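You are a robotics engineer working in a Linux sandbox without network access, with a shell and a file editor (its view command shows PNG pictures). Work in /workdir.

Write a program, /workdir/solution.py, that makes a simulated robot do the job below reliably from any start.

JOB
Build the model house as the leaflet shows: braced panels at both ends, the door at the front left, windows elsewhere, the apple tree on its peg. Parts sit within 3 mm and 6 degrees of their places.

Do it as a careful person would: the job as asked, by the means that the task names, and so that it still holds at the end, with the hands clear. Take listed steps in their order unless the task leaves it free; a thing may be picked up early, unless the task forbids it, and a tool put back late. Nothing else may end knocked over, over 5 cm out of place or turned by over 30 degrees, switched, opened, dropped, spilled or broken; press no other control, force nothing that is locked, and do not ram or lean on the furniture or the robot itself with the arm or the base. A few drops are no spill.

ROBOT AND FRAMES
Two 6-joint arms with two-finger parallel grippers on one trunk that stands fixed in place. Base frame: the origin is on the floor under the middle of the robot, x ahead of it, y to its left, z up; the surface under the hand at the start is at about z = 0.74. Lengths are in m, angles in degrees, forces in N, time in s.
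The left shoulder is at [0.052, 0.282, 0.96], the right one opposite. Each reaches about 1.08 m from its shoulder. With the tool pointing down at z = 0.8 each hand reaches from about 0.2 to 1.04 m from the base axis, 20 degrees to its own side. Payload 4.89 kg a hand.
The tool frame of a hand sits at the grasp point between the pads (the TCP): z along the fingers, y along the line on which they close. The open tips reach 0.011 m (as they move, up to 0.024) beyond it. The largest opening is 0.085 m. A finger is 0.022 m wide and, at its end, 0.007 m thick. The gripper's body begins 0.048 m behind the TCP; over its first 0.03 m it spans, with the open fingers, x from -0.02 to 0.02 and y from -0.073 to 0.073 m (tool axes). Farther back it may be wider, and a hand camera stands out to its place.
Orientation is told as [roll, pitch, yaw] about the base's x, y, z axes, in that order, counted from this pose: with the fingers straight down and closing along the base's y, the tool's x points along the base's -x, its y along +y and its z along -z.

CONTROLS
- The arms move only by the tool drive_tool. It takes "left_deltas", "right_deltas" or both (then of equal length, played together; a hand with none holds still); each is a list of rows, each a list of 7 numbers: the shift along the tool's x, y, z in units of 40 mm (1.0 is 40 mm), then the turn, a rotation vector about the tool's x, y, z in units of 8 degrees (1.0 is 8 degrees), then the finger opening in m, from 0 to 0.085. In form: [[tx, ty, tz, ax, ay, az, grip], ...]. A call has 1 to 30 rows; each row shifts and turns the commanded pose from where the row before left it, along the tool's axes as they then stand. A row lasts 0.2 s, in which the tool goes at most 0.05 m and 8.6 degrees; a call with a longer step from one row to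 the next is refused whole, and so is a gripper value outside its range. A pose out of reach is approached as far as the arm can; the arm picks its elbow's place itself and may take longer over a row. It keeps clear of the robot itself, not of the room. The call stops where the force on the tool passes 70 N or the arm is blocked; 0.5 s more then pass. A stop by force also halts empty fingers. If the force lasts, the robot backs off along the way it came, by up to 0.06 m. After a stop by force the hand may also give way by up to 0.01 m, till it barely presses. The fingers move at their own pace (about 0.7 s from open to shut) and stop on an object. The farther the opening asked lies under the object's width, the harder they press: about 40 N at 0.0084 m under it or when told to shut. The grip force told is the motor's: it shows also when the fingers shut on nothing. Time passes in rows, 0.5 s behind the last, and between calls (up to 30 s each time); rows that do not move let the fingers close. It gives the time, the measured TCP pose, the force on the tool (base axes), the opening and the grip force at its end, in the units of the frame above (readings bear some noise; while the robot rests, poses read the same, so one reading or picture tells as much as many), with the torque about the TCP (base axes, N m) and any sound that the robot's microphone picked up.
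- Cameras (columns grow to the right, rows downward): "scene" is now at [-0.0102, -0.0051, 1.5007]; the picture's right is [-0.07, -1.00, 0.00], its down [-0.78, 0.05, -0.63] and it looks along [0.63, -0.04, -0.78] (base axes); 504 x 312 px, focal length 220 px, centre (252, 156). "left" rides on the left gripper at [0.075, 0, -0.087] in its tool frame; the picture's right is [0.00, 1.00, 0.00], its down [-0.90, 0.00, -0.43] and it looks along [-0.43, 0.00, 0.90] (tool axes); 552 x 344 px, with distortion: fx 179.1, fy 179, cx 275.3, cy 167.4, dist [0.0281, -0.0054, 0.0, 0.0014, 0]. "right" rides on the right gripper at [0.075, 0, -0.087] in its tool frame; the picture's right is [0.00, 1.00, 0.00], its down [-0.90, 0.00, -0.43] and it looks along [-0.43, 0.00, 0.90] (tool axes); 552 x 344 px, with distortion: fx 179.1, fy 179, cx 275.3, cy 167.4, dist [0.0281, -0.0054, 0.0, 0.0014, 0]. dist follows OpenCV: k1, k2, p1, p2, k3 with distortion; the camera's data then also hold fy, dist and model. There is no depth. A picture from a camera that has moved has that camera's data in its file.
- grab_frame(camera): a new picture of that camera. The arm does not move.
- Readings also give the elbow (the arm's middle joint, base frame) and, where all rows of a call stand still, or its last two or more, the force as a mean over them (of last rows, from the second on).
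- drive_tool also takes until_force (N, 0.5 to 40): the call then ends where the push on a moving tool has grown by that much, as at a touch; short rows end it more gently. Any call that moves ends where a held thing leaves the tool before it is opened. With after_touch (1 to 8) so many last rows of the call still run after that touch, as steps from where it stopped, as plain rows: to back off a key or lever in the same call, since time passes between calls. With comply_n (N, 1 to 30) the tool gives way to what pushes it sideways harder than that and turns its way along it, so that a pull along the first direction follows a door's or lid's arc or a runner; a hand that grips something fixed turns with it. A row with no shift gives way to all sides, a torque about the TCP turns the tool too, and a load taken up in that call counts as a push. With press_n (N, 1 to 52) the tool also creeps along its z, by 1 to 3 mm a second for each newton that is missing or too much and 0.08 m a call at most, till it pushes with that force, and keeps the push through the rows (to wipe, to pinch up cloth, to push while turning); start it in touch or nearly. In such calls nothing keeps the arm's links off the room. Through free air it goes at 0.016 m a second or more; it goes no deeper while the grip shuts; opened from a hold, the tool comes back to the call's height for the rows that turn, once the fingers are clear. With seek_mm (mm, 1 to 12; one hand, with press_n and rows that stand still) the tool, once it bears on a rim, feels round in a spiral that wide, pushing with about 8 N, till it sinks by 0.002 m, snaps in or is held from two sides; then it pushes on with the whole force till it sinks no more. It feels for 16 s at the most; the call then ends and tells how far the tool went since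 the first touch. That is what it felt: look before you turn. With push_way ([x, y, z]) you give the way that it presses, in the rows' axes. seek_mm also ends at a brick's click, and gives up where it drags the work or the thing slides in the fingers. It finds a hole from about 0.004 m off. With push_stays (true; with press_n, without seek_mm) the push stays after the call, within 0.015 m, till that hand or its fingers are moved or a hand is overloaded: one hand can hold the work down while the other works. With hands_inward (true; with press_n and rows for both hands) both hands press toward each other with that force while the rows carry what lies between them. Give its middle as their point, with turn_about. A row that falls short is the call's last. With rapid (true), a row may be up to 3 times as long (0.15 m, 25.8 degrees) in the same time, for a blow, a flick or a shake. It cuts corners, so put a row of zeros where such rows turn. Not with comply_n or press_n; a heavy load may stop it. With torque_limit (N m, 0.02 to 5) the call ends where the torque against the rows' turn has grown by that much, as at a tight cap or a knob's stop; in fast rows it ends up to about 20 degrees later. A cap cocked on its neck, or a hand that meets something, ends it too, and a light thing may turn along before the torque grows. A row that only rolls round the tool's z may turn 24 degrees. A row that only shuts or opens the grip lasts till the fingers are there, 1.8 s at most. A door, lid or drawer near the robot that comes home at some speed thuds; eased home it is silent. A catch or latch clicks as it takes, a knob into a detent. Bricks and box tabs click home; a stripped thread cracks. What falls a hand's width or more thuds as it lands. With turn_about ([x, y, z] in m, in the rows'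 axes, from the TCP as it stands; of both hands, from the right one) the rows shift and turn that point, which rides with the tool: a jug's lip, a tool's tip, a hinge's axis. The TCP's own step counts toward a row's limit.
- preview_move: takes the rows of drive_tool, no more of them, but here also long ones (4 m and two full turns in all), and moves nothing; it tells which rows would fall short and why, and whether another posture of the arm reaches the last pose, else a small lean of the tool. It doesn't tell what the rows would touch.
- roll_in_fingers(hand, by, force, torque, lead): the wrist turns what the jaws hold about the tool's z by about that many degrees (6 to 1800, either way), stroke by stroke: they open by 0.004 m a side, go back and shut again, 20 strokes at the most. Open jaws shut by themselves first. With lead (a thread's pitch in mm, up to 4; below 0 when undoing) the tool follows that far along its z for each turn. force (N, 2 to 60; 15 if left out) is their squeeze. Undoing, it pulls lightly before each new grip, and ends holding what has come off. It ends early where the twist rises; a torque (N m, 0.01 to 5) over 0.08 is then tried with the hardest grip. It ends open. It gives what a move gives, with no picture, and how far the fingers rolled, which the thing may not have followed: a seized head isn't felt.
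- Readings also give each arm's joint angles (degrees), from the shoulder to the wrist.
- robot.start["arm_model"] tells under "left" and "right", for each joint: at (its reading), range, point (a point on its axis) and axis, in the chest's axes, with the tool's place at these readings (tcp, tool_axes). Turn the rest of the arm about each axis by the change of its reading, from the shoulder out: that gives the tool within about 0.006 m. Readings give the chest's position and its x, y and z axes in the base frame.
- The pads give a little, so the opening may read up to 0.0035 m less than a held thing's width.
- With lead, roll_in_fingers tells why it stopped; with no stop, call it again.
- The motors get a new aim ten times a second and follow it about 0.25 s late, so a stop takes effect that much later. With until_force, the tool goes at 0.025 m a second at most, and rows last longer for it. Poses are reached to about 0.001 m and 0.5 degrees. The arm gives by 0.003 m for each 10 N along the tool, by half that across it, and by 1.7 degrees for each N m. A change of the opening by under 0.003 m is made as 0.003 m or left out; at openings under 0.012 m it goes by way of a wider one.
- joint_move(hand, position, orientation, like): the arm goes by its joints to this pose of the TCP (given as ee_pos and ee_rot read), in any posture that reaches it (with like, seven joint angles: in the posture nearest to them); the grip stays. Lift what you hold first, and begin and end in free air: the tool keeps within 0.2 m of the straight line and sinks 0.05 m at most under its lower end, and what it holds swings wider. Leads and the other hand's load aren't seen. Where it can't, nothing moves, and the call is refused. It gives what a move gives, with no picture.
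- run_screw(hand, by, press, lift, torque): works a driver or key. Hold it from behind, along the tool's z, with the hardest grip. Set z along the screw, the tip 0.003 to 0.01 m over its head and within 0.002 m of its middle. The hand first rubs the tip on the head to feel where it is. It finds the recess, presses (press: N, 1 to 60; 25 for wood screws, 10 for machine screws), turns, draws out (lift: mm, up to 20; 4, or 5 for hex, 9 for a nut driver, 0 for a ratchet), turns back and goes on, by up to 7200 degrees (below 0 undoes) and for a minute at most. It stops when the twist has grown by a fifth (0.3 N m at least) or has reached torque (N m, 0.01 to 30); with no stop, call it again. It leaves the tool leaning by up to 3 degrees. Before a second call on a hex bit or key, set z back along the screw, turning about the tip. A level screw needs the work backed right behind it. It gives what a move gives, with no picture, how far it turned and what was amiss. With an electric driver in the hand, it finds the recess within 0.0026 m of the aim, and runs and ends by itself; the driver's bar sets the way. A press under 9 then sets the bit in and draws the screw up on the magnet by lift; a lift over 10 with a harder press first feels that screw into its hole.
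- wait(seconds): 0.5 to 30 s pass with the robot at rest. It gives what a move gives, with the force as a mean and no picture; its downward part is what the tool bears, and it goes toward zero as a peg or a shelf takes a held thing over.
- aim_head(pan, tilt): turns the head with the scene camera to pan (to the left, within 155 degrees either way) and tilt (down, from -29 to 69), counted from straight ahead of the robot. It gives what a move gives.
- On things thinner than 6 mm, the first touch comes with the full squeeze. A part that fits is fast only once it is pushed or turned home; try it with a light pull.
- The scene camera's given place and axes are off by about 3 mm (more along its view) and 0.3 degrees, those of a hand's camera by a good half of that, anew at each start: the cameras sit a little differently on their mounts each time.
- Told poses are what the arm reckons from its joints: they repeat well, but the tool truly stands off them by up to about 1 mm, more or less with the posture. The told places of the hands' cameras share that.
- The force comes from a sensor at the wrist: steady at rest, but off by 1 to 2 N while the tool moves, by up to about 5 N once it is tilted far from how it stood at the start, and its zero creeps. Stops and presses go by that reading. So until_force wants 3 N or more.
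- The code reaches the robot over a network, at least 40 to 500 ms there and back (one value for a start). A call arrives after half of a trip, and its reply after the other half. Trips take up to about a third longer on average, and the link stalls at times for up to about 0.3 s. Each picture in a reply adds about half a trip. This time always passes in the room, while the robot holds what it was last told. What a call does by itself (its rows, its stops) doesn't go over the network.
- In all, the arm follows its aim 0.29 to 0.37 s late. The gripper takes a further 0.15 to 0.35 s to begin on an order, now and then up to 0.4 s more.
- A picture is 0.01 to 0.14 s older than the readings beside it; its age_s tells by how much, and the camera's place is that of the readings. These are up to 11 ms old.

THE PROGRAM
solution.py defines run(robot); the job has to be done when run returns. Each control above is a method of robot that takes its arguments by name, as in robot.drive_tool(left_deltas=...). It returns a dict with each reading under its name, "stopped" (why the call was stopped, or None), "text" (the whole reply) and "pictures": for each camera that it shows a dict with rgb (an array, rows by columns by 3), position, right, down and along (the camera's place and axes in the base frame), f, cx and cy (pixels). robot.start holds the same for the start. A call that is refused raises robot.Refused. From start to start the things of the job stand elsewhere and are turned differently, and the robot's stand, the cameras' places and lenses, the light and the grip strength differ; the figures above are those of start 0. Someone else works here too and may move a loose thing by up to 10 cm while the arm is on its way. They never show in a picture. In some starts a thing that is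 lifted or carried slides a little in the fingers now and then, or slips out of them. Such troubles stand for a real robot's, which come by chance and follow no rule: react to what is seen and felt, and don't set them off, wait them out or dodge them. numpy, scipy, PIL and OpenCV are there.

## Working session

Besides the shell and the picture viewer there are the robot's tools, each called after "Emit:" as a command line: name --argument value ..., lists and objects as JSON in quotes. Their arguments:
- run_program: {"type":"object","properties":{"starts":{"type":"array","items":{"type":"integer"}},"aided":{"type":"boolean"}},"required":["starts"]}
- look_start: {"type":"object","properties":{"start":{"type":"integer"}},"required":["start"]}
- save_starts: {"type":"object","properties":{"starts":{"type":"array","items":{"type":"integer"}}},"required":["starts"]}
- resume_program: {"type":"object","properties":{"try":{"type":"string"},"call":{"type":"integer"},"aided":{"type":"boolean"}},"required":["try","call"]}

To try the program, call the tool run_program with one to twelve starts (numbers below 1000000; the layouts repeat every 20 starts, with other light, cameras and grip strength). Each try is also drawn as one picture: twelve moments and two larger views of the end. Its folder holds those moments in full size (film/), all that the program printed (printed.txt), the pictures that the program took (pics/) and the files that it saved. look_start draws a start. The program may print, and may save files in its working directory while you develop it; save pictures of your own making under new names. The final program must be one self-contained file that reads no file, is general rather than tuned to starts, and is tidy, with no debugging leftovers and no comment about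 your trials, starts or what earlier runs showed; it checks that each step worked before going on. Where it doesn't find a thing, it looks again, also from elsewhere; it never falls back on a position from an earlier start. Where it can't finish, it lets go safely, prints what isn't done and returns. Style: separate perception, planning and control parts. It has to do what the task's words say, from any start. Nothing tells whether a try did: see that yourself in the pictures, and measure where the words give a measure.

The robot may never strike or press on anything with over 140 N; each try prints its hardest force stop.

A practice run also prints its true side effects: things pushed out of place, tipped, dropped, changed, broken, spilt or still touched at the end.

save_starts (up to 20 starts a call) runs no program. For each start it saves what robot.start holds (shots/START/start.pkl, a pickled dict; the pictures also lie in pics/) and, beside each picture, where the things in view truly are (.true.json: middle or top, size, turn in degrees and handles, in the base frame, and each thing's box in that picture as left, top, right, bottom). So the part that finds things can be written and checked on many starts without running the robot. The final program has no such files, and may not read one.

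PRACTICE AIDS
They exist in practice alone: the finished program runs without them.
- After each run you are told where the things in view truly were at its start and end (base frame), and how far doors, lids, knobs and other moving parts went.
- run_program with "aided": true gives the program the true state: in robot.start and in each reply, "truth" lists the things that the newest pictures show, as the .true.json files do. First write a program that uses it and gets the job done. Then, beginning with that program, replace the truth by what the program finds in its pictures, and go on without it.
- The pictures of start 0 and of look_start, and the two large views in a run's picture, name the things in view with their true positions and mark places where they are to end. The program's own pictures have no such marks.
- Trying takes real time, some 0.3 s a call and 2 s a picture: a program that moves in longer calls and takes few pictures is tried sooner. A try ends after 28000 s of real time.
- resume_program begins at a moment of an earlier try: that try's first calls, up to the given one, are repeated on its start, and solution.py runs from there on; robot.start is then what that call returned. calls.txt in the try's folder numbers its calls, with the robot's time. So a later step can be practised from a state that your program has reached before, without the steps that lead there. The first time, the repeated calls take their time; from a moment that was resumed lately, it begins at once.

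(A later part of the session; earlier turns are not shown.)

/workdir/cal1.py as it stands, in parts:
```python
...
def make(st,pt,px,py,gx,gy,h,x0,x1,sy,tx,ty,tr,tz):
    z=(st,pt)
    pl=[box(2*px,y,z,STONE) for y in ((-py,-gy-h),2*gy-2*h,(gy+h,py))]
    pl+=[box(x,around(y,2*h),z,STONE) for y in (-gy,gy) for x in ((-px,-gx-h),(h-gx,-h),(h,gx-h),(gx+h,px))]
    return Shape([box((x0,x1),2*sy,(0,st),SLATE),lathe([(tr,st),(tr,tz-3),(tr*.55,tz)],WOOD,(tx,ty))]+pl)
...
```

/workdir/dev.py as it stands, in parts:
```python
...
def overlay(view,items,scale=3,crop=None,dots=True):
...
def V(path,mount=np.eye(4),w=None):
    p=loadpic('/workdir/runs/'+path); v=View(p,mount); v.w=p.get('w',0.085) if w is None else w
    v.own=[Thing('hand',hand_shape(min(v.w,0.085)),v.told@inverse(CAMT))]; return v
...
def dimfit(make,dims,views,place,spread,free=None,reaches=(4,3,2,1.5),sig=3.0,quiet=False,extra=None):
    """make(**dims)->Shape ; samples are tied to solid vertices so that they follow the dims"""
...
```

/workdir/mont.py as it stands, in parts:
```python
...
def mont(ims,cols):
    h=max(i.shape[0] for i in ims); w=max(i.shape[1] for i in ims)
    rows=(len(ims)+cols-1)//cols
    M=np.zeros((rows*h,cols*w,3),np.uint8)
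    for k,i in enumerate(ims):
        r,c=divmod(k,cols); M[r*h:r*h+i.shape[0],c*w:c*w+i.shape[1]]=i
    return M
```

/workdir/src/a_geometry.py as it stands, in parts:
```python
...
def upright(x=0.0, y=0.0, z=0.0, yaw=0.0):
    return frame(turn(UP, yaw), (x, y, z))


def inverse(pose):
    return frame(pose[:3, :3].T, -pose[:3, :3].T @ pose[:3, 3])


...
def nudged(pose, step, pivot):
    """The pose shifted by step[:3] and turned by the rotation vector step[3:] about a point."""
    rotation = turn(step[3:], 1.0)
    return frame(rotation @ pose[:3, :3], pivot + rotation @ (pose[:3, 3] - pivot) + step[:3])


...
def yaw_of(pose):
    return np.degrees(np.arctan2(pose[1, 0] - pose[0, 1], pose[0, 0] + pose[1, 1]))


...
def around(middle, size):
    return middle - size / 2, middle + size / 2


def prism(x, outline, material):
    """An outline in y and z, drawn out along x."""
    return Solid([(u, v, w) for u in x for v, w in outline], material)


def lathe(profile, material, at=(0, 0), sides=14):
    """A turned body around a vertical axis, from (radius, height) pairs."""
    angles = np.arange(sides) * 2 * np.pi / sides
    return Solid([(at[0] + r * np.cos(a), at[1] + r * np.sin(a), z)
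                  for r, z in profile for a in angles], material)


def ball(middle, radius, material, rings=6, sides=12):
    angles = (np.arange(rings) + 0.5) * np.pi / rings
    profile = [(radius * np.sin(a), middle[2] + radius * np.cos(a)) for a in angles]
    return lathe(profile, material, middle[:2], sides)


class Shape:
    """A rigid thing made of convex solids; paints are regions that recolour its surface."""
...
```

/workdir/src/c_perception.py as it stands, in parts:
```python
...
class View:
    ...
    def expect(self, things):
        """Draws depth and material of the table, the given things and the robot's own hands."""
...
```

```bash
cd /workdir; cat src/b_kit.py src/b2_colours.py src/c_perception.py
```

```text
# =============================================================================
# The kit and the robot's hand
# =============================================================================

TABLE_Z = 0.74
(TABLE, TIMBER, PLASTER, WOOD, THATCH, GREEN, STONE, SLATE, BRICK, BLUE, PURPLE,
 BLACK, PAPER, UNKNOWN) = range(14)

SLATE_TOP, PLINTH_TOP = 18.0, 30.0
SOCKETS = [(x, y) for y in (37.5, -37.5) for x in (-75.0, 0.0, 75.0)]
TREE_PEG = (127.5, -52.0)


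def base_shape():
    z, half = (SLATE_TOP, PLINTH_TOP), 11.5
    plinth = [box(190, y, z, STONE) for y in ((-57.5, -37.5 - half), 75 - 2 * half, (37.5 + half, 57.5))]
    plinth += [box(x, around(y, 2 * half), z, STONE) for y in (-37.5, 37.5)
               for x in ((-95, -75 - half), (half - 75, -half), (half, 75 - half), (75 + half, 95))]
    peg = lathe([(3.5, SLATE_TOP), (3.5, 27), (2, 30)], WOOD, TREE_PEG)
    return Shape([box((-115, 150), 160, (0, SLATE_TOP), SLATE), peg] + plinth)


def post_shape():
    ribs = [box(x, y, (12, 78), TIMBER) for x in ((-11, -3.25), (3.25, 11)) for y in ((-11, -3.25), (3.25, 11))]
    pin = lathe([(3.5, 78), (3.5, 82), (2, 85)], WOOD)
    return Shape([box(22, 22, (0, 12), TIMBER), box(12, 12, (12, 78), TIMBER), pin] + ribs)


def panel_shape(paints):
    return Shape([box(51, 12, (0, 66), PLASTER), box((-30.5, -25.5), 5, (0, 66), WOOD),
                  box((25.5, 30.5), 5, (0, 66), WOOD)], paints)


def loft_shape():
    rims = []
    for side in (-75, 75):
        rims += [box(around(side + x, 5), 110, (7, 11), TIMBER) for x in (-10, 10)]
        rims += [box(around(side, 15), around(y, 5), (7, 11), TIMBER) for y in (-52.5, 52.5)]
    return Shape([box(175, 110, (0, 7), TIMBER), box(60, 16, (7, 25), WOOD)] + rims)


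def gable_shape(paints=()):
    return Shape([prism((-7, 7), [(-49, 0), (49, 0), (49, 12), (0, 61), (-49, 12)], PLASTER)], paints)


def roof_shape():
    slopes = [prism((-101, 101), [(s * 73, 2), (s * 71, 0), (0, 71), (0, 75)], THATCH) for s in (-1, 1)]
    pegs = [box(around(x, 7), 7, (84, 92), WOOD) for x in (-77, 77)]
    pegs += [lathe([(2.5, 84), (2.5, 90)], WOOD, (x, 0)) for x in (-32, 32)]
    return Shape(slopes + [box(202, 16, (66, 84), THATCH)] + pegs)


def ridge_shape():
    flowers = [ball((x, 0, 20), 4.5, PURPLE) for x in (-48, -18, -6, 6, 18, 48)]
    return Shape([box(110, 16, (0, 9), GREEN)] + flowers, spacing=0.003)


def chimney_shape():
    return Shape([box(21, 21, (0, 29), BRICK), box(24, 24, (29, 33), STONE),
                  lathe([(4.5, 33), (4.5, 40)], BRICK)], spacing=0.003)


def tree_shape():
    return Shape([lathe([(12, 0), (12, 5)], TIMBER), lathe([(7, 5), (6, 36)], TIMBER),
                  ball((0, 0, 51), 19, GREEN, 9, 18)])


def finger_tip(opening):
    """How far the pads reach beyond the tool's point, in millimetres."""
    return min(24.0, 11.0 + np.sqrt(57.15 ** 2 - (opening / MM / 2 - 5.2) ** 2) - 43.3)


def hand_shape(opening):
    """The gripper with its camera and wrist, in the tool's frame."""
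    half, tip = opening / MM / 2, finger_tip(opening)
    knuckle = 62 + 11 * opening / 0.085
    solids = [box(40, 75, (-80, -48), BLACK), lathe([(40, -78), (40, -200)], BLACK)]
    for s in (-1, 1):
        pad = [(half, tip), (half + 7, tip), (half + 8, tip - 38), (half, tip - 38)]
        link = [(half + 7, tip - 18), (half + 29, tip - 46), (half + 7, tip - 48)]
        inner = [(half + 2, tip - 38), (half + 16, tip - 46), (22, -85), (8, -78)]
        outer = [(half + 29, tip - 40), (half + 18, tip - 46), (knuckle, -78), (30, -100)]
        solids += [prism((-w, w), [(s * y, z) for y, z in outline], BLACK)
                   for w, outline in ((11, pad), (9, link), (20, inner), (12, outer))]
    return Shape(solids, spacing=0.006)


COLOURS = {
    TABLE: [((0, 0, 0), (0.2, 0.04, 0.04))],
    TIMBER: [((-1.2, 0.65, -0.7), (0.4, 0.15, 0.2))],
    PLASTER: [((0.2, 0.25, -0.32), (0.25, 0.05, 0.08))],
    WOOD: [((-0.1, 0.4, -0.55), (0.3, 0.06, 0.1))],
    THATCH: [((-0.55, 0.35, -0.9), (0.25, 0.05, 0.15))],
    GREEN: [((-0.9, -0.4, -1.0), (0.3, 0.2, 0.3))],
    STONE: [((0, 0.23, -0.2), (0.25, 0.04, 0.05))],
    SLATE: [((-1, 0.05, -0.08), (0.4, 0.08, 0.06))],
    BRICK: [((-0.8, 0.95, -0.6), (0.3, 0.15, 0.15))],
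    BLUE: [((-0.7, -0.6, 0.45), (0.3, 0.2, 0.15))],
    PURPLE: [((-0.5, 0.6, 0.7), (0.3, 0.2, 0.25))],
    BLACK: [((-1.7, 0.15, -0.1), (0.4, 0.1, 0.1))],
    PAPER: [((0.2, 0.2, -0.15), (0.2, 0.04, 0.04))],
}


# =============================================================================
# Perception
# =============================================================================

GAMMA = 2.2


class Thing:
    """A shape at a pose in the base frame."""

    def __init__(self, kind, shape, pose):
        self.kind, self.shape, self.pose = kind, shape, pose

    def middle(self):
        return carry(self.pose, self.shape.middle)


class View:
    """One picture with its camera, and what the known things should look like in it."""

    _rays = {}

    def __init__(self, picture, mount=np.eye(4)):
        self.rgb = np.asarray(picture["rgb"], np.float32)
        self.light = (self.rgb / 255) ** np.float32(GAMMA)
        self.size = np.array(self.rgb.shape[1::-1])
        self.focal = np.array([picture["f"], picture.get("fy", picture["f"])], float)
        self.centre = np.array([picture["cx"], picture["cy"]], float)
        self.lens = np.array(picture.get("dist", np.zeros(5)), float)
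        axes = np.array([picture[key] for key in ("right", "down", "along")], float).T
        self.told = frame(Rotation.from_matrix(axes).as_matrix(), picture["position"])
        self.pose = self.told @ mount
        self.own = []
        self.depth = self.label = self._likeness = None

    def pixels(self, points):
        """Pixels of points that are given in the camera's frame."""
        depth = np.maximum(points[..., 2], 0.002)
        x, y = np.clip(points[..., 0] / depth, -2, 2), np.clip(points[..., 1] / depth, -2, 2)
        k1, k2, p1, p2, k3 = self.lens
        r = x * x + y * y
        gain = 1 + r * (k1 + r * (k2 + r * k3))
        bent = (x * gain + 2 * p1 * x * y + p2 * (r + 2 * x * x), y * gain + 2 * p2 * x * y + p1 * (r + 2 * y * y))
        return np.stack(bent, -1) * self.focal + self.centre

    def project(self, points):
        return self.pixels(carry(inverse(self.pose), points))

    def rays(self):
        """The ray of every pixel in the camera's frame, of unit depth."""
        key = (*self.size, *self.focal, *self.centre, *self.lens)
        if key not in View._rays:
            grid = np.dstack(np.meshgrid(*map(np.arange, self.size))).astype(float)
            rays = np.dstack([(grid - self.centre) / self.focal, np.ones(grid.shape[:2])])
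            for _ in range(8):
                rays[..., :2] += (grid - self.pixels(rays)) / self.focal
            View._rays[key] = rays.astype(np.float32)
        return View._rays[key]

    def inside(self, pixels, margin=0):
        return np.all((pixels >= margin) & (pixels <= self.size - 1 - margin), axis=-1)

    def cells(self, pixels):
        """Row and column of the nearest pixels, for indexing."""
        index = np.clip(np.rint(pixels).astype(int), 0, self.size - 1)
        return index[..., 1], index[..., 0]

    def sample(self, pixels):
        return cv2.remap(self.light, pixels.astype(np.float32), None, cv2.INTER_CUBIC,
                         borderMode=cv2.BORDER_REPLICATE)

    def expect(self, things):
        """Draws depth and material of the table, the given things and the robot's own hands."""
        rays = self.rays()
        sinking = -(rays @ self.pose[2, :3].astype(np.float32))
        self.depth = np.float32(self.pose[2, 3] - TABLE_Z) / np.maximum(sinking, 1e-3)
        self.label = np.where(sinking > 0.15, TABLE, UNKNOWN).astype(np.uint8)
        for thing in list(things) + self.own:
            placed = inverse(self.pose) @ thing.pose
            origin, back = inverse(placed)[:3, 3], placed[:3, :3].astype(np.float32)
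            for solid in thing.shape.solids:
                corners = carry(placed, solid.points)
                if corners[:, 2].max() < 0.01:
                    continue
                pixels = self.pixels(corners)
                low = np.maximum(pixels.min(0) - 3, 0).astype(int)
                high = np.minimum(pixels.max(0) + 4, self.size).astype(int)
                if np.any(high <= low):
                    continue
                window = np.s_[low[1]:high[1], low[0]:high[0]]
                local = rays[window] @ back
                way = solid.hit(origin, local)
                nearer = way < self.depth[window]
                self.depth[window][nearer] = way[nearer]
                self.label[window][nearer] = thing.shape.painted(
                    origin + local[nearer] * way[nearer, None], solid.material)
        return self

    def likeness(self):
        """Log-likelihood of every pixel's colour under every material."""
        if self._likeness is None:
            self._likeness = colour_likeness(self.rgb)
        return self._likeness


def colour_features(rgb):
    """Brightness and two hues of each pixel, relative to the table top in the same picture."""
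    logs = np.log(cv2.GaussianBlur(rgb, (0, 0), 0.6) + 8)
    red, green, blue = np.moveaxis(logs, -1, 0)
    features = np.dstack([logs.mean(-1), red - green, blue - green])
    table = ((blue - red > 0.12) & (blue - red < 0.8) & (blue - green < 0.3) & (green > 4.3))[::3, ::3]
    if table.sum() < 200:
        return features - np.float32([5.05, -0.17, 0.11])
    return features - np.median(features[::3, ::3][table], axis=0)


def colour_likeness(rgb):
    features = colour_features(rgb)
    layers = np.full(rgb.shape[:2] + (UNKNOWN + 1,), -1.5, np.float32)
    for material, tones in COLOURS.items():
        best = np.float32(-6)
        for mean, spread in tones:
            scaled = (features - np.float32(mean)) / np.float32(spread)
            far = np.einsum("ijk,ijk->ij", scaled, scaled)
            best = np.maximum(best, np.float32(-2.8 - np.log(np.prod(spread))) - 4.5 * np.log1p(far / 6))
        layers[..., material] = best
    return layers


def trace_edges(view, shape, placed, reach):
    """Finds the shape's visible edges in the picture, near where the pose (camera frame) puts them.

    Gives the edge points, their normals and found places in the picture, and their weights;
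    a weight of zero marks an edge that should show but doesn't.
    """
    points, along, one, two = shape.outline()
    eye = inverse(placed)[:3, 3]
    sight = unit(eye - points)
    facing_one, facing_two = np.sum(one * sight, 1), np.sum(two * sight, 1)
    front, back = np.maximum(facing_one, facing_two), np.minimum(facing_one, facing_two)
    sharp = np.sum(one * two, 1) < 0.5
    rise = (inverse(placed) @ inverse(view.pose))[:3, 2]
    shade = (one - two) @ rise
    rim = (front > 0) & (back <= 0)
    crease = sharp & (back > 0.2) & (np.abs(shade) > 0.6)
    in_camera = carry(placed, points)
    pixels = view.pixels(in_camera)
    keep = (rim | crease) & view.inside(pixels, reach + 4) & (in_camera[:, 2] > 0.02)
    keep &= np.abs(np.sum(along * sight, 1)) < 0.95
    keep[keep] = shape.hit(eye, points[keep] - eye, 0.1 * MM)[0] > 0.995
    points, along, one, two, sight, pixels, rim, shade, depth = (
        a[keep] for a in (points, along, one, two, sight, pixels, rim, shade, in_camera[:, 2]))
    if not len(points):
        return points, pixels, pixels, np.zeros(0)

    across = unit(np.cross(along, sight))
    outward = np.where(rim, np.sum(across * (one + two), 1), -np.sum(across * (one - two), 1) * shade)
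    across *= np.sign(outward)[:, None] * (depth / view.focal[0])[:, None]
    tangent = unit(view.pixels(carry(placed, points + MM * along)) - pixels)
    normal = tangent[:, ::-1] * (1, -1)
    normal *= np.sign(np.sum(normal * (view.pixels(carry(placed, points + across)) - pixels), 1))[:, None]

    materials, clear = [], np.ones(len(points), bool)
    for side in (-1.2, 1.2):
        way, own = shape.hit(eye, points + side * across - eye)
        cell = view.cells(pixels + side * normal)
        materials.append(np.where(way * depth < view.depth[cell] + MM, own, view.label[cell]))
        clear &= view.depth[view.cells(pixels + 2 * side * normal)] > depth - 0.006
    inner, outer = materials
    alike = inner == outer
    clear &= (view.depth[view.cells(pixels)] > depth - 0.002) & ~(alike & rim)
    points, pixels, normal, tangent, inner, outer, alike = (
        a[clear] for a in (points, pixels, normal, tangent, inner, outer, alike))
    if not len(points):
        return points, pixels, pixels, np.zeros(0)

    steps = np.arange(-reach - 2, reach + 2.1, 0.5)
    line = pixels[:, None] + steps[:, None] * normal[:, None]
    colours = sum(view.sample(line + s * tangent[:, None]) for s in (-0.6, 0.6)) / 2
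    slope = colours[:, 2:] - colours[:, :-2]
    strength = np.linalg.norm(slope, axis=2)[:, 2:-2]
    contrast = 116 * strength / (np.abs(colours.mean(2))[:, 3:-3] + 0.01) ** (1 - 1 / GAMMA)
    rows, columns = view.cells(line)
    likeness = view.likeness()
    lead = likeness[rows, columns, inner[:, None]] - likeness[rows, columns, outer[:, None]]
    fits = np.clip((lead[:, :-6] - lead[:, 6:]) / 3, 0, 1)
    fits = np.where(alike[:, None], slope.sum(2)[:, 2:-2] < 0, fits)
    peak = (strength[:, 1:-1] >= strength[:, :-2]) & (strength[:, 1:-1] > strength[:, 2:])
    offsets = steps[4:-4]
    merit = peak * fits[:, 1:-1] * np.minimum(contrast[:, 1:-1], 40) * np.exp(-0.5 * (offsets / reach) ** 2)
    best, index = merit.argmax(1), np.arange(len(points))
    before, top, after = (strength[index, best + k] for k in range(3))
    found = offsets[best] + 0.25 * (before - after) / np.minimum(before - 2 * top + after, -1e-6)
    weight = np.clip((merit[index, best] - 3) / 20, 0, 1) * np.where(alike, 0.4, 1)
    return points, normal, pixels + found[:, None] * normal, weight


class Fit:
    """Outcome of matching a shape's edges: the values, their spread, and the share that matched."""

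    def __init__(self, values, covariance, matched, count):
        self.values, self.covariance, self.matched, self.count = values, covariance, matched, count


def match_edges(shape, views, place, spread, reaches=(4, 2.5, 1.5)):
    """Finds the values with which place(values), the shape's pose in each camera, fits the edges.

    spread is how far each value is expected to lie from zero.
    """
    spread = np.asarray(spread, float)
    scaled = np.zeros(len(spread))
    for reach in reaches:
        traces = [trace_edges(v, shape, p, reach) for v, p in zip(views, place(scaled * spread))]
        weight = np.concatenate([t[3] for t in traces])

        def misses(values):
            return np.concatenate([np.sum(normal * (view.pixels(carry(placed, points)) - found), 1)
                                   for view, placed, (points, normal, found, _)
                                   in zip(views, place(values * spread), traces)])

        miss = misses(scaled)
        slopes = np.array([(misses(scaled + 0.01 * e) - miss) / 0.01 for e in np.eye(len(spread))]).T
        step = np.zeros(len(spread))
        for scale in (0.6, 0.4, 0.3, 0.25, 0.25):
            trust = weight / (1 + ((miss + slopes @ step) / (scale * reach)) ** 2) ** 2 / 0.5 ** 2
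            normal_matrix = slopes.T @ (trust[:, None] * slopes) + np.eye(len(spread))
            step = -np.linalg.solve(normal_matrix, slopes.T @ (trust * miss) + scaled)
        scaled += step
    good = (weight > 0) & (np.abs(miss + slopes @ step) < 0.7)
    return Fit(scaled * spread, np.linalg.inv(normal_matrix) * np.outer(spread, spread),
               good.mean() if len(good) else 0.0, int(good.sum()))


def refine(shape, pose, views, spread, reaches=(4, 2.5, 1.5), axes=np.eye(3), pivot=None):
    """The pose that fits the pictures' edges; spread bounds shift and turn along the given axes."""
    pivot = carry(pose, shape.middle) if pivot is None else pivot
    cameras = [inverse(view.pose) for view in views]
    free = np.flatnonzero(spread)

    def moved(values):
        step = np.zeros(6)
        step[free] = values
        return nudged(pose, np.concatenate([axes @ step[:3], axes @ step[3:]]), pivot)

    def place(values):
        placed = moved(values)
        return [camera @ placed for camera in cameras]

    fit = match_edges(shape, views, place, np.asarray(spread)[free], reaches)
    return moved(fit.values), fit
```

```bash
cd /workdir; cat dev.py cal1.py mont.py lib0.py
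```

```text
import glob,json,pickle,time,sys
for _f in sorted(glob.glob('/workdir/src/[a-y]*.py'),key=lambda f:(f.split('/')[-1][0],f.split('/')[-1][1]!='_',f)): exec(compile(open(_f).read(),_f,'exec'))
from mont import mont
np.set_printoptions(precision=2,suppress=True,linewidth=170)
def loadpic(base):
    p=json.load(open(base+'.json')); p['rgb']=cv2.imread(base+'.png')[:,:,::-1]; return p
R0=np.diag([-1.,1,-1])
_a=unit(np.array([-0.43,0,0.903])); CAMT=frame(np.array([[0,1,0],np.cross(_a,[0,1,0]),_a]).T,(0.075,0,-0.087))
def overlay(view,items,scale=3,crop=None,dots=True):
    im=cv2.resize(np.clip(view.rgb,0,255).astype(np.uint8)[:,:,::-1],None,fx=scale,fy=scale,interpolation=cv2.INTER_CUBIC)
    allp=[]
    for shape,pose in items:
        placed=inverse(view.pose)@pose
        pts,n,found,w=trace_edges(view,shape,placed,1.5)
        px=view.pixels(carry(placed,pts)); allp.append(px)
        for p,f,ww,nn in zip(px,found,w,n):
            c=(0,255,0) if ww>0 and abs((p-f)@nn)<0.7 else (0,0,255)
            if dots: cv2.circle(im,tuple(np.rint(((p+.5)*scale-.5)*16).astype(int)),16,c,-1,cv2.LINE_AA,4)
    if crop:
        c=np.mean([view.project(carry(p,s.middle)) for s,p in items],0)
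        x,y=np.clip(c-crop/2,0,view.size-crop).astype(int); im=im[y*scale:(y+crop)*scale,x*scale:(x+crop)*scale]
    return im
def V(path,mount=np.eye(4),w=None):
    p=loadpic('/workdir/runs/'+path); v=View(p,mount); v.w=p.get('w',0.085) if w is None else w
    v.own=[Thing('hand',hand_shape(min(v.w,0.085)),v.told@inverse(CAMT))]; return v
from scipy.optimize import least_squares
def dimfit(make,dims,views,place,spread,free=None,reaches=(4,3,2,1.5),sig=3.0,quiet=False,extra=None):
    """make(**dims)->Shape ; samples are tied to solid vertices so that they follow the dims"""
    dims=dict(dims); free=list(dims) if free is None else free; spread=np.array(spread,float); x=np.zeros(len(spread))
    d0=np.array([dims[k] for k in free],float)
    for reach in reaches:
        S=make(**dims); tr=[trace_edges(v,S,p,reach) for v,p in zip(views,place(x*spread))]
        P=np.vstack([t[0] for t in tr])
        E=[(a,b) for s in S.solids for a,b,_,_ in s.edges()]; A=np.array([e[0] for e in E]); Bq=np.array([e[1] for e in E])
        D=Bq-A; tt=np.clip(np.einsum('nek,ek->ne',P[:,None]-A,D)/(D*D).sum(1),0,1); dist=np.linalg.norm(P[:,None]-A-tt[...,None]*D,axis=2); ei=dist.argmin(1); tt=tt[np.arange(len(P)),ei][:,None]
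        sid=np.array([i for i,s in enumerate(S.solids) for _ in s.edges()])
        G=[]
        for k in free:
            S2=make(**{**dims,k:dims[k]+0.01})
            def mv(Q): return np.array([S2.solids[i].points[np.linalg.norm(S2.solids[i].points-q,axis=1).argmin()]-q for i,q in zip(sid,Q)])/0.01
            G.append(mv(A)[ei]*(1-tt)+mv(Bq)[ei]*tt)
        G=np.array(G).reshape(len(free),len(P),3); w=np.concatenate([t[3] for t in tr]); cuts=np.cumsum([len(t[0]) for t in tr])[:-1]
        cur=np.array([dims[k] for k in free],float)
        def res(y):
            Q=np.split(P+np.tensordot(y[len(x):],G,1),cuts)
            return np.concatenate([np.sum(t[1]*(v.pixels(carry(p,q))-t[2]),1) for v,p,t,q in zip(views,place(y[:len(x)]*spread),tr,Q)])
        y=np.r_[x,np.zeros(len(free))]; r=res(y); J=np.array([(res(y+0.01*e)-r)/0.01 for e in np.eye(len(y))]).T; st=np.zeros(len(y))
        pr=np.r_[np.ones(len(x)),np.full(len(free),1/sig**2)]
        for sc in (0.8,0.6,0.4,0.3,0.25,0.25):
            ww=w/(1+((r+J@st)/(sc*reach))**2)**2/0.25; H=J.T@(ww[:,None]*J)+np.diag(pr); st=-np.linalg.solve(H,J.T@(ww*r)+pr*np.r_[x,cur-d0])
        x=x+st[:len(x)]
        for k,s in zip(free,st[len(x):]): dims[k]+=s
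    rr=r+J@st; sd=np.sqrt(np.diag(np.linalg.inv(H)))[len(x):]
    if not quiet: print('match %.2f n %d mad %.3f'%(((w>0)&(abs(rr)<0.7)).mean(),len(rr),np.median(abs(rr[w>0]))*1.48),' '.join(f'{k}={dims[k]:.2f}±{s:.2f}' for k,s in zip(free,sd)))
    return x*spread,dims
import dev,sys
from dev import *
dev.GAMMA=float(sys.argv[1])
def make(st,pt,px,py,gx,gy,h,x0,x1,sy,tx,ty,tr,tz):
    z=(st,pt)
    pl=[box(2*px,y,z,STONE) for y in ((-py,-gy-h),2*gy-2*h,(gy+h,py))]
    pl+=[box(x,around(y,2*h),z,STONE) for y in (-gy,gy) for x in ((-px,-gx-h),(h-gx,-h),(h,gx-h),(gx+h,px))]
    return Shape([box((x0,x1),2*sy,(0,st),SLATE),lathe([(tr,st),(tr,tz-3),(tr*.55,tz)],WOOD,(tx,ty))]+pl)
D=dict(st=16,pt=28,px=98,py=59.5,gx=77.5,gy=38.5,h=11.5,x0=-115,x1=150,sy=80,tx=130,ty=-53,tr=4,tz=30)
M={}
for side in ['right','left']:
    vs=[V(f'007_start0/cal{side}{k}') for k in range(10)]
    if 0: vs+=[V(f'004_start0/base{k}') for k in range(4)]
    for v in vs: v.expect([])
    P0=upright(0.615,0.0155,0.74,-90); n=len(vs)
    def place(x):
        m=nudged(np.eye(4),x[:6],np.zeros(3)); P=nudged(P0,np.r_[x[6:9],0,0,x[9]],P0[:3,3])
        return [np.diag([1+x[10],1+x[10],1,1])@inverse(nudged(v.told,x[11+6*i:17+6*i],v.told[:3,3])@m)@P for i,v in enumerate(vs)]
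    for fs in (1e-6,):
        x,D=dimfit(make,D,vs,place,[.003]*3+[.3]*3+[.002,.002,.0007,1,fs]+([.0002]*3+[.03]*3)*n,free=[k for k in D if k!='sy'],reaches=(6,5,4,3,2,1.5,1.5))
        print(side,x[:11]*np.r_[[1000]*3,1,1,1,[1000]*3,1,100])
        if fs<1e-4:
            M[side]=nudged(np.eye(4),x[:6],np.zeros(3))
pickle.dump(M,open('mount0.pkl','wb'))
import cv2,numpy as np,sys
def mont(ims,cols):
    h=max(i.shape[0] for i in ims); w=max(i.shape[1] for i in ims)
    rows=(len(ims)+cols-1)//cols
    M=np.zeros((rows*h,cols*w,3),np.uint8)
    for k,i in enumerate(ims):
        r,c=divmod(k,cols); M[r*h:r*h+i.shape[0],c*w:c*w+i.shape[1]]=i
    return M
import numpy as np, cv2
from scipy.spatial.transform import Rotation as Rot
R0=np.diag([-1.,1,-1])
def rpy(r,p,y): return Rot.from_euler('xyz',[r,p,y],degrees=True).as_matrix()@R0
CAM=np.array([0.075,0,-0.087])
class Arm:
    def __init__(s,robot,side):
        s.robot=robot; s.side=side; s.read(robot.start); s.grip=min(0.085,robot.start[side+'_width'])
    def read(s,r):
        s.r=r; s.p=np.array(r[s.side+'_ee_pos'],float); s.R=rpy(*r[s.side+'_ee_rot'])
        s.f=np.array(r[s.side+'_force']); s.w=r[s.side+'_width']
    def rows(s,p,R,step=0.04,astep=8,grip=None):
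        if grip is not None: s.grip=grip
        d=np.array(p)-s.p; rv=Rot.from_matrix(s.R.T@R).as_rotvec()
        n=int(max(1,np.ceil(np.linalg.norm(d)/step),np.ceil(np.degrees(np.linalg.norm(rv))/astep)))
        out=[];Rc=s.R
        for i in range(n):
            out.append(list(Rc.T@d/n/0.04)+list(np.degrees(rv)/n/8)+[s.grip])
            Rc=Rc@Rot.from_rotvec(rv/n).as_matrix()
        return out
    def drive(s,rows,**k):
        for i in range(0,len(rows),30):
            r=s.robot.drive_tool(**{s.side+'_deltas':[[float(x) for x in q] for q in rows[i:i+30]]},**k); s.read(r)
            if r['stopped']: print('STOP',r['stopped']); break
        return r
    def go(s,p,R=None,step=0.04,grip=None,**k):
        R=s.R if R is None else R
        r=s.drive(s.rows(p,R,step,grip=grip),**k)
        print(s.side,'go',np.round(p,4),'err',np.round((s.p-p)*1000,1),np.round(np.degrees(Rot.from_matrix(s.R@R.T).as_rotvec()),2),'f',s.f,'w',s.w,'t',r['clock'],list(r.get('pictures',{})))
        return r
    def campos(s,c,R,**k): return s.go(np.array(c)-R@CAM,R,**k)
    def shot(s): return s.robot.grab_frame(camera=s.side)
```

```bash
cd /workdir; ls runs runs/003_start0/pics runs/007_start0 | head -150; ls start0/pics; cat shots/3/pics/000_scene.true.json | head -c 1500
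```

```text
runs:
002_start1
003_start0
004_start0
005_start0
006_start0
006_start1
006_start2
006_start3
006_start4
006_start5
007_start0

runs/003_start0/pics:
000_left.json
000_left.png
000_right.json
000_right.png
000_scene.json
000_scene.png
003_left.json
003_left.png
006_left.json
006_left.png
008_left.json
008_left.png
010_left.json
010_left.png
013_left.json
013_left.png
015_left.json
015_left.png
017_left.json
017_left.png
020_left.json
020_left.png
022_left.json
022_left.png
024_left.json
024_left.png
027_left.json
027_left.png
029_left.json
029_left.png

runs/007_start0:
calleft0.json
calleft0.png
calleft1.json
calleft1.png
calleft2.json
calleft2.png
calleft3.json
calleft3.png
calleft4.json
calleft4.png
calleft5.json
calleft5.png
calleft6.json
calleft6.png
calleft7.json
calleft7.png
calleft8.json
calleft8.png
calleft9.json
calleft9.png
calls.txt
calright0.json
calright0.png
calright1.json
calright1.png
calright2.json
calright2.png
calright3.json
calright3.png
calright4.json
calright4.png
calright5.json
calright5.png
calright6.json
calright6.png
calright7.json
calright7.png
calright8.json
calright8.png
calright9.json
calright9.png
chimheld.json
chimheld.png
chimopen.json
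chimopen.png
chimunder.json
chimunder.png
film
film.png
log.txt
panelair.json
panelair.png
panelheld.json
panelheld.png
panelopen.json
panelopen.png
panelside.json
panelside.png
pics
printed.txt
ridge0.json
ridge0.png
ridge1.json
ridge1.png
ridge2.json
ridge2.png
ridge3.json
ridge3.png
roofheld.json
roofheld.png
roofopen.json
roofopen.png
roofunder.json
roofunder.png
solution.py
tree0.json
tree0.png
tree1.json
tree1.png
tree2.json
tree2.png
treeheld.json
treeheld.png
treeopen.json
treeopen.png
treeunder.json
treeunder.png
000_left.json
000_left.png
000_right.json
000_right.png
000_scene.json
000_scene.png
{"time_s": 0.0, "things": [{"name": "slate base", "centre": [0.47, -0.115, 0.755], "size": [0.265, 0.16, 0.03], "yaw": 173.0, "tilt": 0, "foot_top_z": [0.74, 0.77], "box": [234, 146, 278, 205]}, {"name": "grooved post", "centre": [0.694, -0.589, 0.783], "size": [0.022, 0.022, 0.085], "yaw": 152.0, "tilt": 0, "foot_top_z": [0.74, 0.825], "box": [336, 108, 345, 123]}, {"name": "grooved post", "centre": [0.842, -0.61, 0.783], "size": [0.022, 0.022, 0.085], "yaw": 53.0, "tilt": 0, "foot_top_z": [0.74, 0.825], "box": [327, 89, 336, 104]}, {"name": "grooved post", "centre": [0.654, -0.639, 0.783], "size": [0.022, 0.022, 0.085], "yaw": -122.0, "tilt": 0, "foot_top_z": [0.74, 0.825], "box": [348, 112, 359, 128]}, {"name": "grooved post", "centre": [0.477, -0.373, 0.783], "size": [0.022, 0.022, 0.085], "yaw": 72.0, "tilt": 0, "foot_top_z": [0.74, 0.825], "box": [310, 149, 320, 165]}, {"name": "grooved post", "centre": [0.658, -0.536, 0.783], "size": [0.022, 0.022, 0.085], "yaw": -30.0, "tilt": 0, "foot_top_z": [0.74, 0.825], "box": [328, 114, 338, 130]}, {"name": "grooved post", "centre": [0.393, -0.562, 0.783], "size": [0.022, 0.022, 0.085], "yaw": -119.0, "tilt": 0, "foot_top_z":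 [0.74, 0.825], "box": [360, 158, 374, 174]}, {"name": "braced panel", "centre": [0.704, -0.422, 0.779], "size": [0.061, 0.012, 0.066], "yaw": -95.0, "tilt": 0, "foot_top_z": [0.746, 0.812], "box": [300, 113, 315, 124]}, {"name": "braced panel", "centre": [0.762, -0.337, 0.779], "size": [0.061, 0.012, 0.066]
```

View /workdir/start0/pics/000_scene.png

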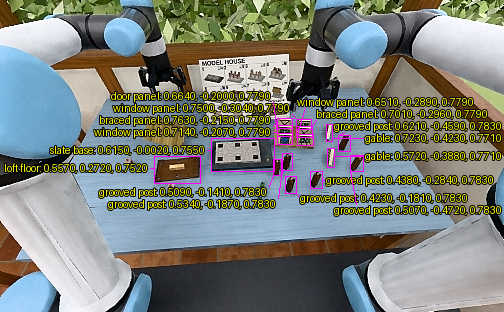

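```bash
cd /workdir; python -c "
import cv2
from mont import mont
ims=[cv2.imread(f'runs/004_start0/{n}.png') for n in ['post0','gable1','rack0','rack2','loft1','chim1','roof0','roof2']]
cv2.imwrite('v/a.png',mont(ims,2))
ims=[cv2.imread(f'runs/007_start0/{n}.png') for n in ['panelopen','panelheld','panelside','chimheld','roofheld','roofunder','treeheld','ridge1']]
cv2.imwrite('v/b.png',mont(ims,2))
"
```

```text
(no output)
```

View /workdir/v/a.png

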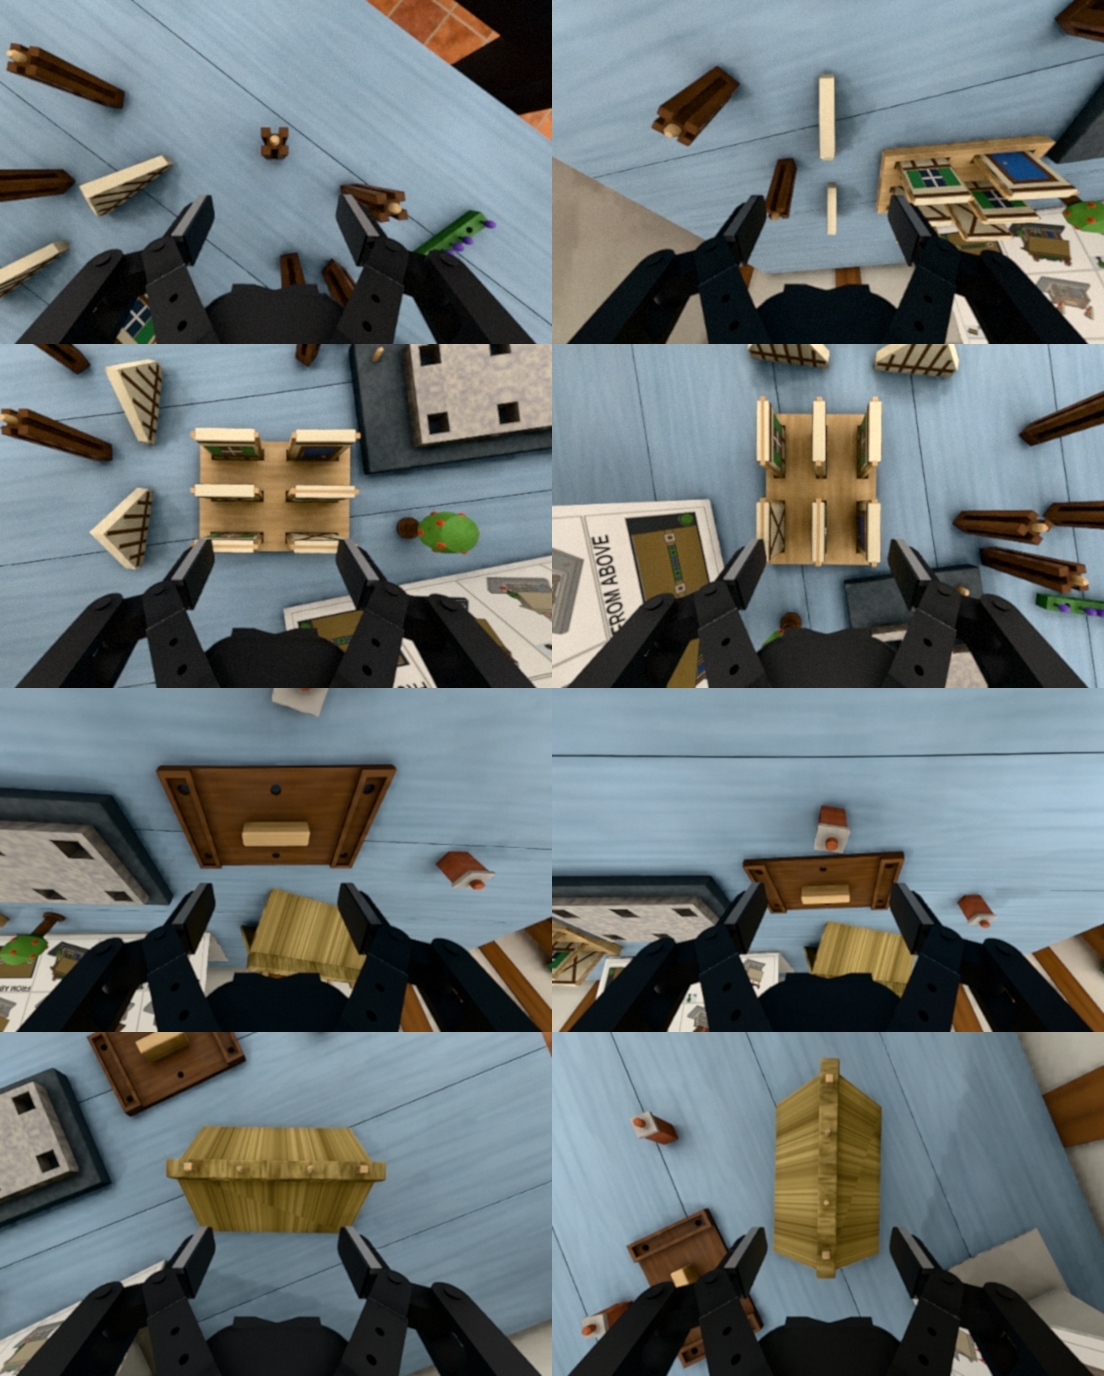

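View /workdir/v/b.png

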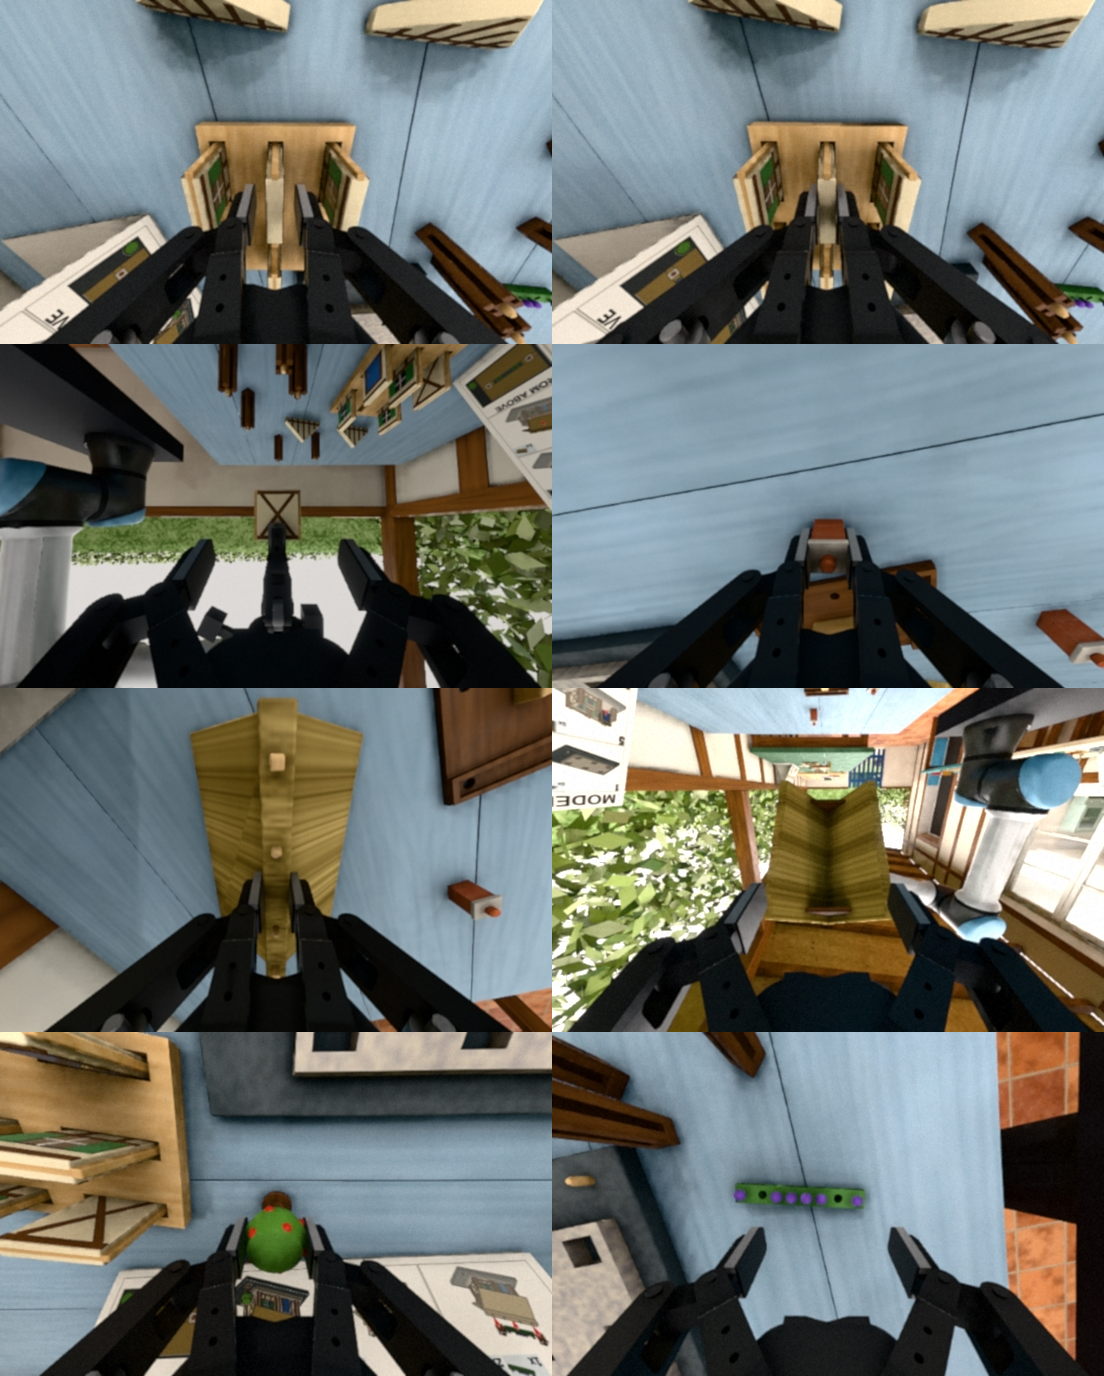

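```bash
cd /workdir; sed -i 's/^GAMMA = 2.2/GAMMA = 1.9/' src/c_perception.py; time python cal1.py 1.9; python -c "
import json
t=json.load(open('shots/0/pics/000_scene.true.json'))
for x in t['things']: print(x['name'],x['centre'],x['yaw'])
"
```

```text
match 0.97 n 8665 mad 0.158 st=15.16±0.27 pt=28.16±0.27 px=95.86±0.04 py=57.89±0.03 gx=75.98±0.04 gy=38.07±0.03 h=11.46±0.02 x0=-114.72±0.04 x1=149.99±0.05 tx=127.92±0.14 ty=-52.32±0.09 tr=3.20±0.09 tz=28.61±0.34
right [ 0.63 -1.33 -0.87 -0.05  0.01 -0.05  1.35 -0.38 -0.01 -0.    0.  ]
match 0.98 n 8657 mad 0.125 st=15.08±0.25 pt=28.23±0.24 px=95.84±0.04 py=57.89±0.03 gx=75.95±0.04 gy=37.98±0.03 h=11.47±0.02 x0=-114.78±0.04 x1=149.96±0.05 tx=127.75±0.14 ty=-52.18±0.09 tr=3.24±0.09 tz=28.76±0.32
left [-0.07 -0.75 -1.18 -0.02  0.01  0.   -0.01 -0.35 -0.05 -0.05  0.  ]
slate base [0.615, -0.002, 0.755] -90.0
grooved post [0.438, -0.284, 0.783] -142.0
grooved post [0.509, -0.141, 0.783] -90.0
grooved post [0.621, -0.459, 0.783] 83.0
grooved post [0.423, -0.181, 0.783] 45.0
grooved post [0.534, -0.187, 0.783] 46.0
grooved post [0.507, -0.472, 0.783] -151.0
braced panel [0.701, -0.296, 0.779] -98.0
braced panel [0.763, -0.215, 0.779] -98.0
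window panel [0.75, -0.304, 0.779] -98.0
window panel [0.651, -0.289, 0.779] -98.0
window panel [0.714, -0.207, 0.779] -98.0
door panel [0.664, -0.2, 0.779] -98.0
loft floor [0.557, 0.272, 0.752] -86.0
gable [0.572, -0.388, 0.771] -105.0
gable [0.723, -0.423, 0.771] -106.0
real	0m11.227s
user	0m11.595s
sys	0m1.132s
```

```bash
cd /workdir; cat > dim1.py <<'E'
import dev,sys
from dev import *
M=pickle.load(open('mount0.pkl','rb'))
def fitpart(name,make,D,paths,side,P0,free=None,sp=(.004,.004,.0005,4),crop=120,sig=3.0,scale=4,others=(),reaches=(6,5,4,3,2,1.5,1.5)):
    vs=[V(p,M[side]) for p in paths]
    for v in vs: v.expect(others)
    n=len(vs)
    def pose(x): return nudged(P0,np.r_[x[0:3],0,0,x[3]],P0[:3,3])
    def place(x): return [inverse(nudged(v.pose,x[4+6*i:10+6*i],v.pose[:3,3]))@pose(x) for i,v in enumerate(vs)]
    x,D=dimfit(make,D,vs,place,list(sp)+([.0003]*3+[.04]*3)*n,free=free,reaches=reaches,sig=sig)
    P=pose(x); print(name,P[:3,3]*1000,yaw_of(P))
    for i,v in enumerate(vs): v.pose=nudged(v.pose,x[4+6*i:10+6*i],v.pose[:3,3])
    cv2.imwrite(f'v/fit_{name}.png',mont([overlay(v,[(make(**D),P)],scale,crop) for v in vs],2 if crop*scale>400 else 4))
    return D,P
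def post(h,g,ft,top,pr,pt):
    ribs=[box(x,y,(ft,top),TIMBER) for x in ((-h,-g),(g,h)) for y in ((-h,-g),(g,h))]
    return Shape([box(2*h,2*h,(0,ft),TIMBER),box(12,12,(ft,top),TIMBER),lathe([(pr,top),(pr,pt-3),(pr*.55,pt)],WOOD)]+ribs)
def gable(t,w,s,top):
    return Shape([prism((-t,t),[(-w,0),(w,0),(w,s),(0,top),(-w,s)],PLASTER)])
def loft(x,y,t,rt,px,pw,rw,py,hx,hy,ht):
    rims=[]
    for s in (-1,1):
        rims+=[box(sorted((s*(px+k*pw),s*(px+k*(pw+rw)))),2*y,(t,rt),TIMBER) for k in (-1,1)]
        rims+=[box(around(s*px,2*pw),sorted((k*py,k*y)),(t,rt),TIMBER) for k in (-1,1)]
    return Shape([box(2*x,2*y,(0,t),TIMBER),box(2*hx,2*hy,(t,ht),WOOD)]+rims)
def roof(x,ey,ez,az,bx,bw,bt,sx,sw,st,rx,rr,rt):
    sl=[prism((-x,x),[(s*ey,ez),(s*(ey-ez),0),(0,az-2*ez),(0,az)],THATCH) for s in (-1,1)]
    pegs=[box(around(s*sx,2*sw),2*sw,(bt,st),WOOD) for s in (-1,1)]+[lathe([(rr,bt),(rr,rt)],WOOD,(s*rx,0)) for s in (-1,1)]
    return Shape(sl+[box(2*bx,2*bw,(66,bt),THATCH)]+pegs)
def ridge(x,y,t,a,b,c,r,z):
    return Shape([box(2*x,2*y,(0,t),GREEN)]+[ball((s*u,0,z),r,PURPLE) for s in(-1,1) for u in (a,b,c)],spacing=.003)
def chim(b,t,c,ct,r,pt):
    return Shape([box(2*b,2*b,(0,t),BRICK),box(2*c,2*c,(t,ct),STONE),lathe([(r,ct),(r,pt)],BRICK)],spacing=.003)
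def tree(fr,ft,r,cz,cr):
    return Shape([lathe([(fr,0),(fr,ft)],TIMBER),lathe([(r,ft),(r,36)],TIMBER),ball((0,0,cz),cr,GREEN,9,18)])
if __name__=='__main__':
  for w in sys.argv[1:]:
    r4=lambda n,k=4:[f'004_start0/{n}{i}' for i in range(k)]
    if w=='post': fitpart(w,post,dict(h=11,g=3.25,ft=12,top=78,pr=3.5,pt=85),r4('post'),'right',upright(.4393,-.284,.74,-142),crop=90,free=['h','top','pr','pt'])
    if w=='gable': fitpart(w,gable,dict(t=7,w=49,s=12,top=61),r4('gable'),'right',upright(.5733,-.388,.74,-105),crop=130)
    if w=='loft': fitpart(w,loft,dict(x=90,y=55,t=7,rt=11,px=76,pw=7.5,rw=5,py=50,hx=30,hy=8,ht=25),r4('loft'),'left',upright(.557,.272,.74,-86),crop=260,scale=3)
    if w=='roof': fitpart(w,roof,dict(x=104,ey=75,ez=2,az=77,bx=104,bw=9,bt=84,sx=79,sw=3.5,st=92,rx=33,rr=2.5,rt=90),r4('roof')+['007_start0/roofopen'],'left',upright(.775,.342,.74,-113),crop=260,scale=2,sp=(.01,.01,.0005,4),reaches=(8,7,6,5,4,3,2,1.5,1.5))
    if w=='ridge': fitpart(w,ridge,dict(x=55,y=8,t=9,a=6,b=18,c=48,r=4.5,z=18),r4('ridge')+[f'007_start0/ridge{i}' for i in range(4)],'right',upright(.385,-.064,.74,-12),crop=150,scale=2)
    if w=='chim': fitpart(w,chim,dict(b=10.5,t=29,c=12.2,ct=33,r=4.5,pt=40),r4('chim')+['007_start0/chimopen'],'left',upright(.453,.275,.74,-10),crop=80)
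    if w=='tree': fitpart(w,tree,dict(fr=12,ft=5,r=6,cz=51,cr=19),[f'007_start0/tree{i}' for i in range(3)]+['007_start0/treeopen'],'right',upright(.771,-.091,.74,0),crop=100)
E
python dim1.py post gable loft roof ridge chim tree
```

```text
match 0.93 n 425 mad 0.212 h=10.81±0.04 top=77.66±0.34 pr=3.60±0.11 pt=84.72±0.40
post [ 439.35 -284.54  740.03] -141.84972956718065
match 0.90 n 583 mad 0.183 t=6.27±0.04 w=48.82±0.17 s=10.62±0.37 top=59.61±0.32
gable [ 572.7  -388.81  740.27] -104.42483229517688
match 0.97 n 2485 mad 0.163 x=89.62±0.18 y=54.69±0.11 t=6.48±0.22 rt=11.35±0.22 px=75.57±0.15 pw=7.67±0.05 rw=4.64±0.05 py=49.63±0.13 hx=29.47±0.09 hy=7.86±0.05 ht=23.46±0.21
loft [557.23 272.34 739.84] -86.22012074494855
match 0.90 n 2320 mad 0.205 x=102.20±0.19 ey=73.84±0.14 ez=-0.29±0.56 az=73.35±0.54 bx=102.28±0.18 bw=8.88±0.06 bt=83.20±0.46 sx=77.69±0.14 sw=3.31±0.06 st=92.66±0.46 rx=32.26±0.11 rr=2.83±0.07 rt=90.32±0.49
roof [774.78 340.97 739.58] -113.14965108538102
match 0.29 n 2438 mad 0.299 x=54.88±0.26 y=8.12±0.05 t=11.70±0.11 a=8.52±0.09 b=20.33±0.06 c=55.07±0.34 r=4.36±0.04 z=20.30±0.11
ridge [382.54 -58.68 739.33] -15.121219203197436
match 0.87 n 658 mad 0.255 b=10.91±0.05 t=30.00±0.21 c=12.22±0.04 ct=33.31±0.21 r=5.03±0.06 pt=40.29±0.24
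chim [452.52 278.42 739.56] -11.074207642696072
match 0.74 n 529 mad 0.479 fr=14.63±0.10 ft=0.01±0.24 r=7.86±0.14 cz=50.89±0.25 cr=21.10±0.06
tree [770.47 -89.05 739.86] 1.6503821372054346
```

```bash
cd /workdir; python -c "
import cv2
from mont import mont
cv2.imwrite('v/a.png',mont([cv2.imread(f'v/fit_{n}.png') for n in ['post','chim','tree']],1))
"
```

```text
(no output)
```

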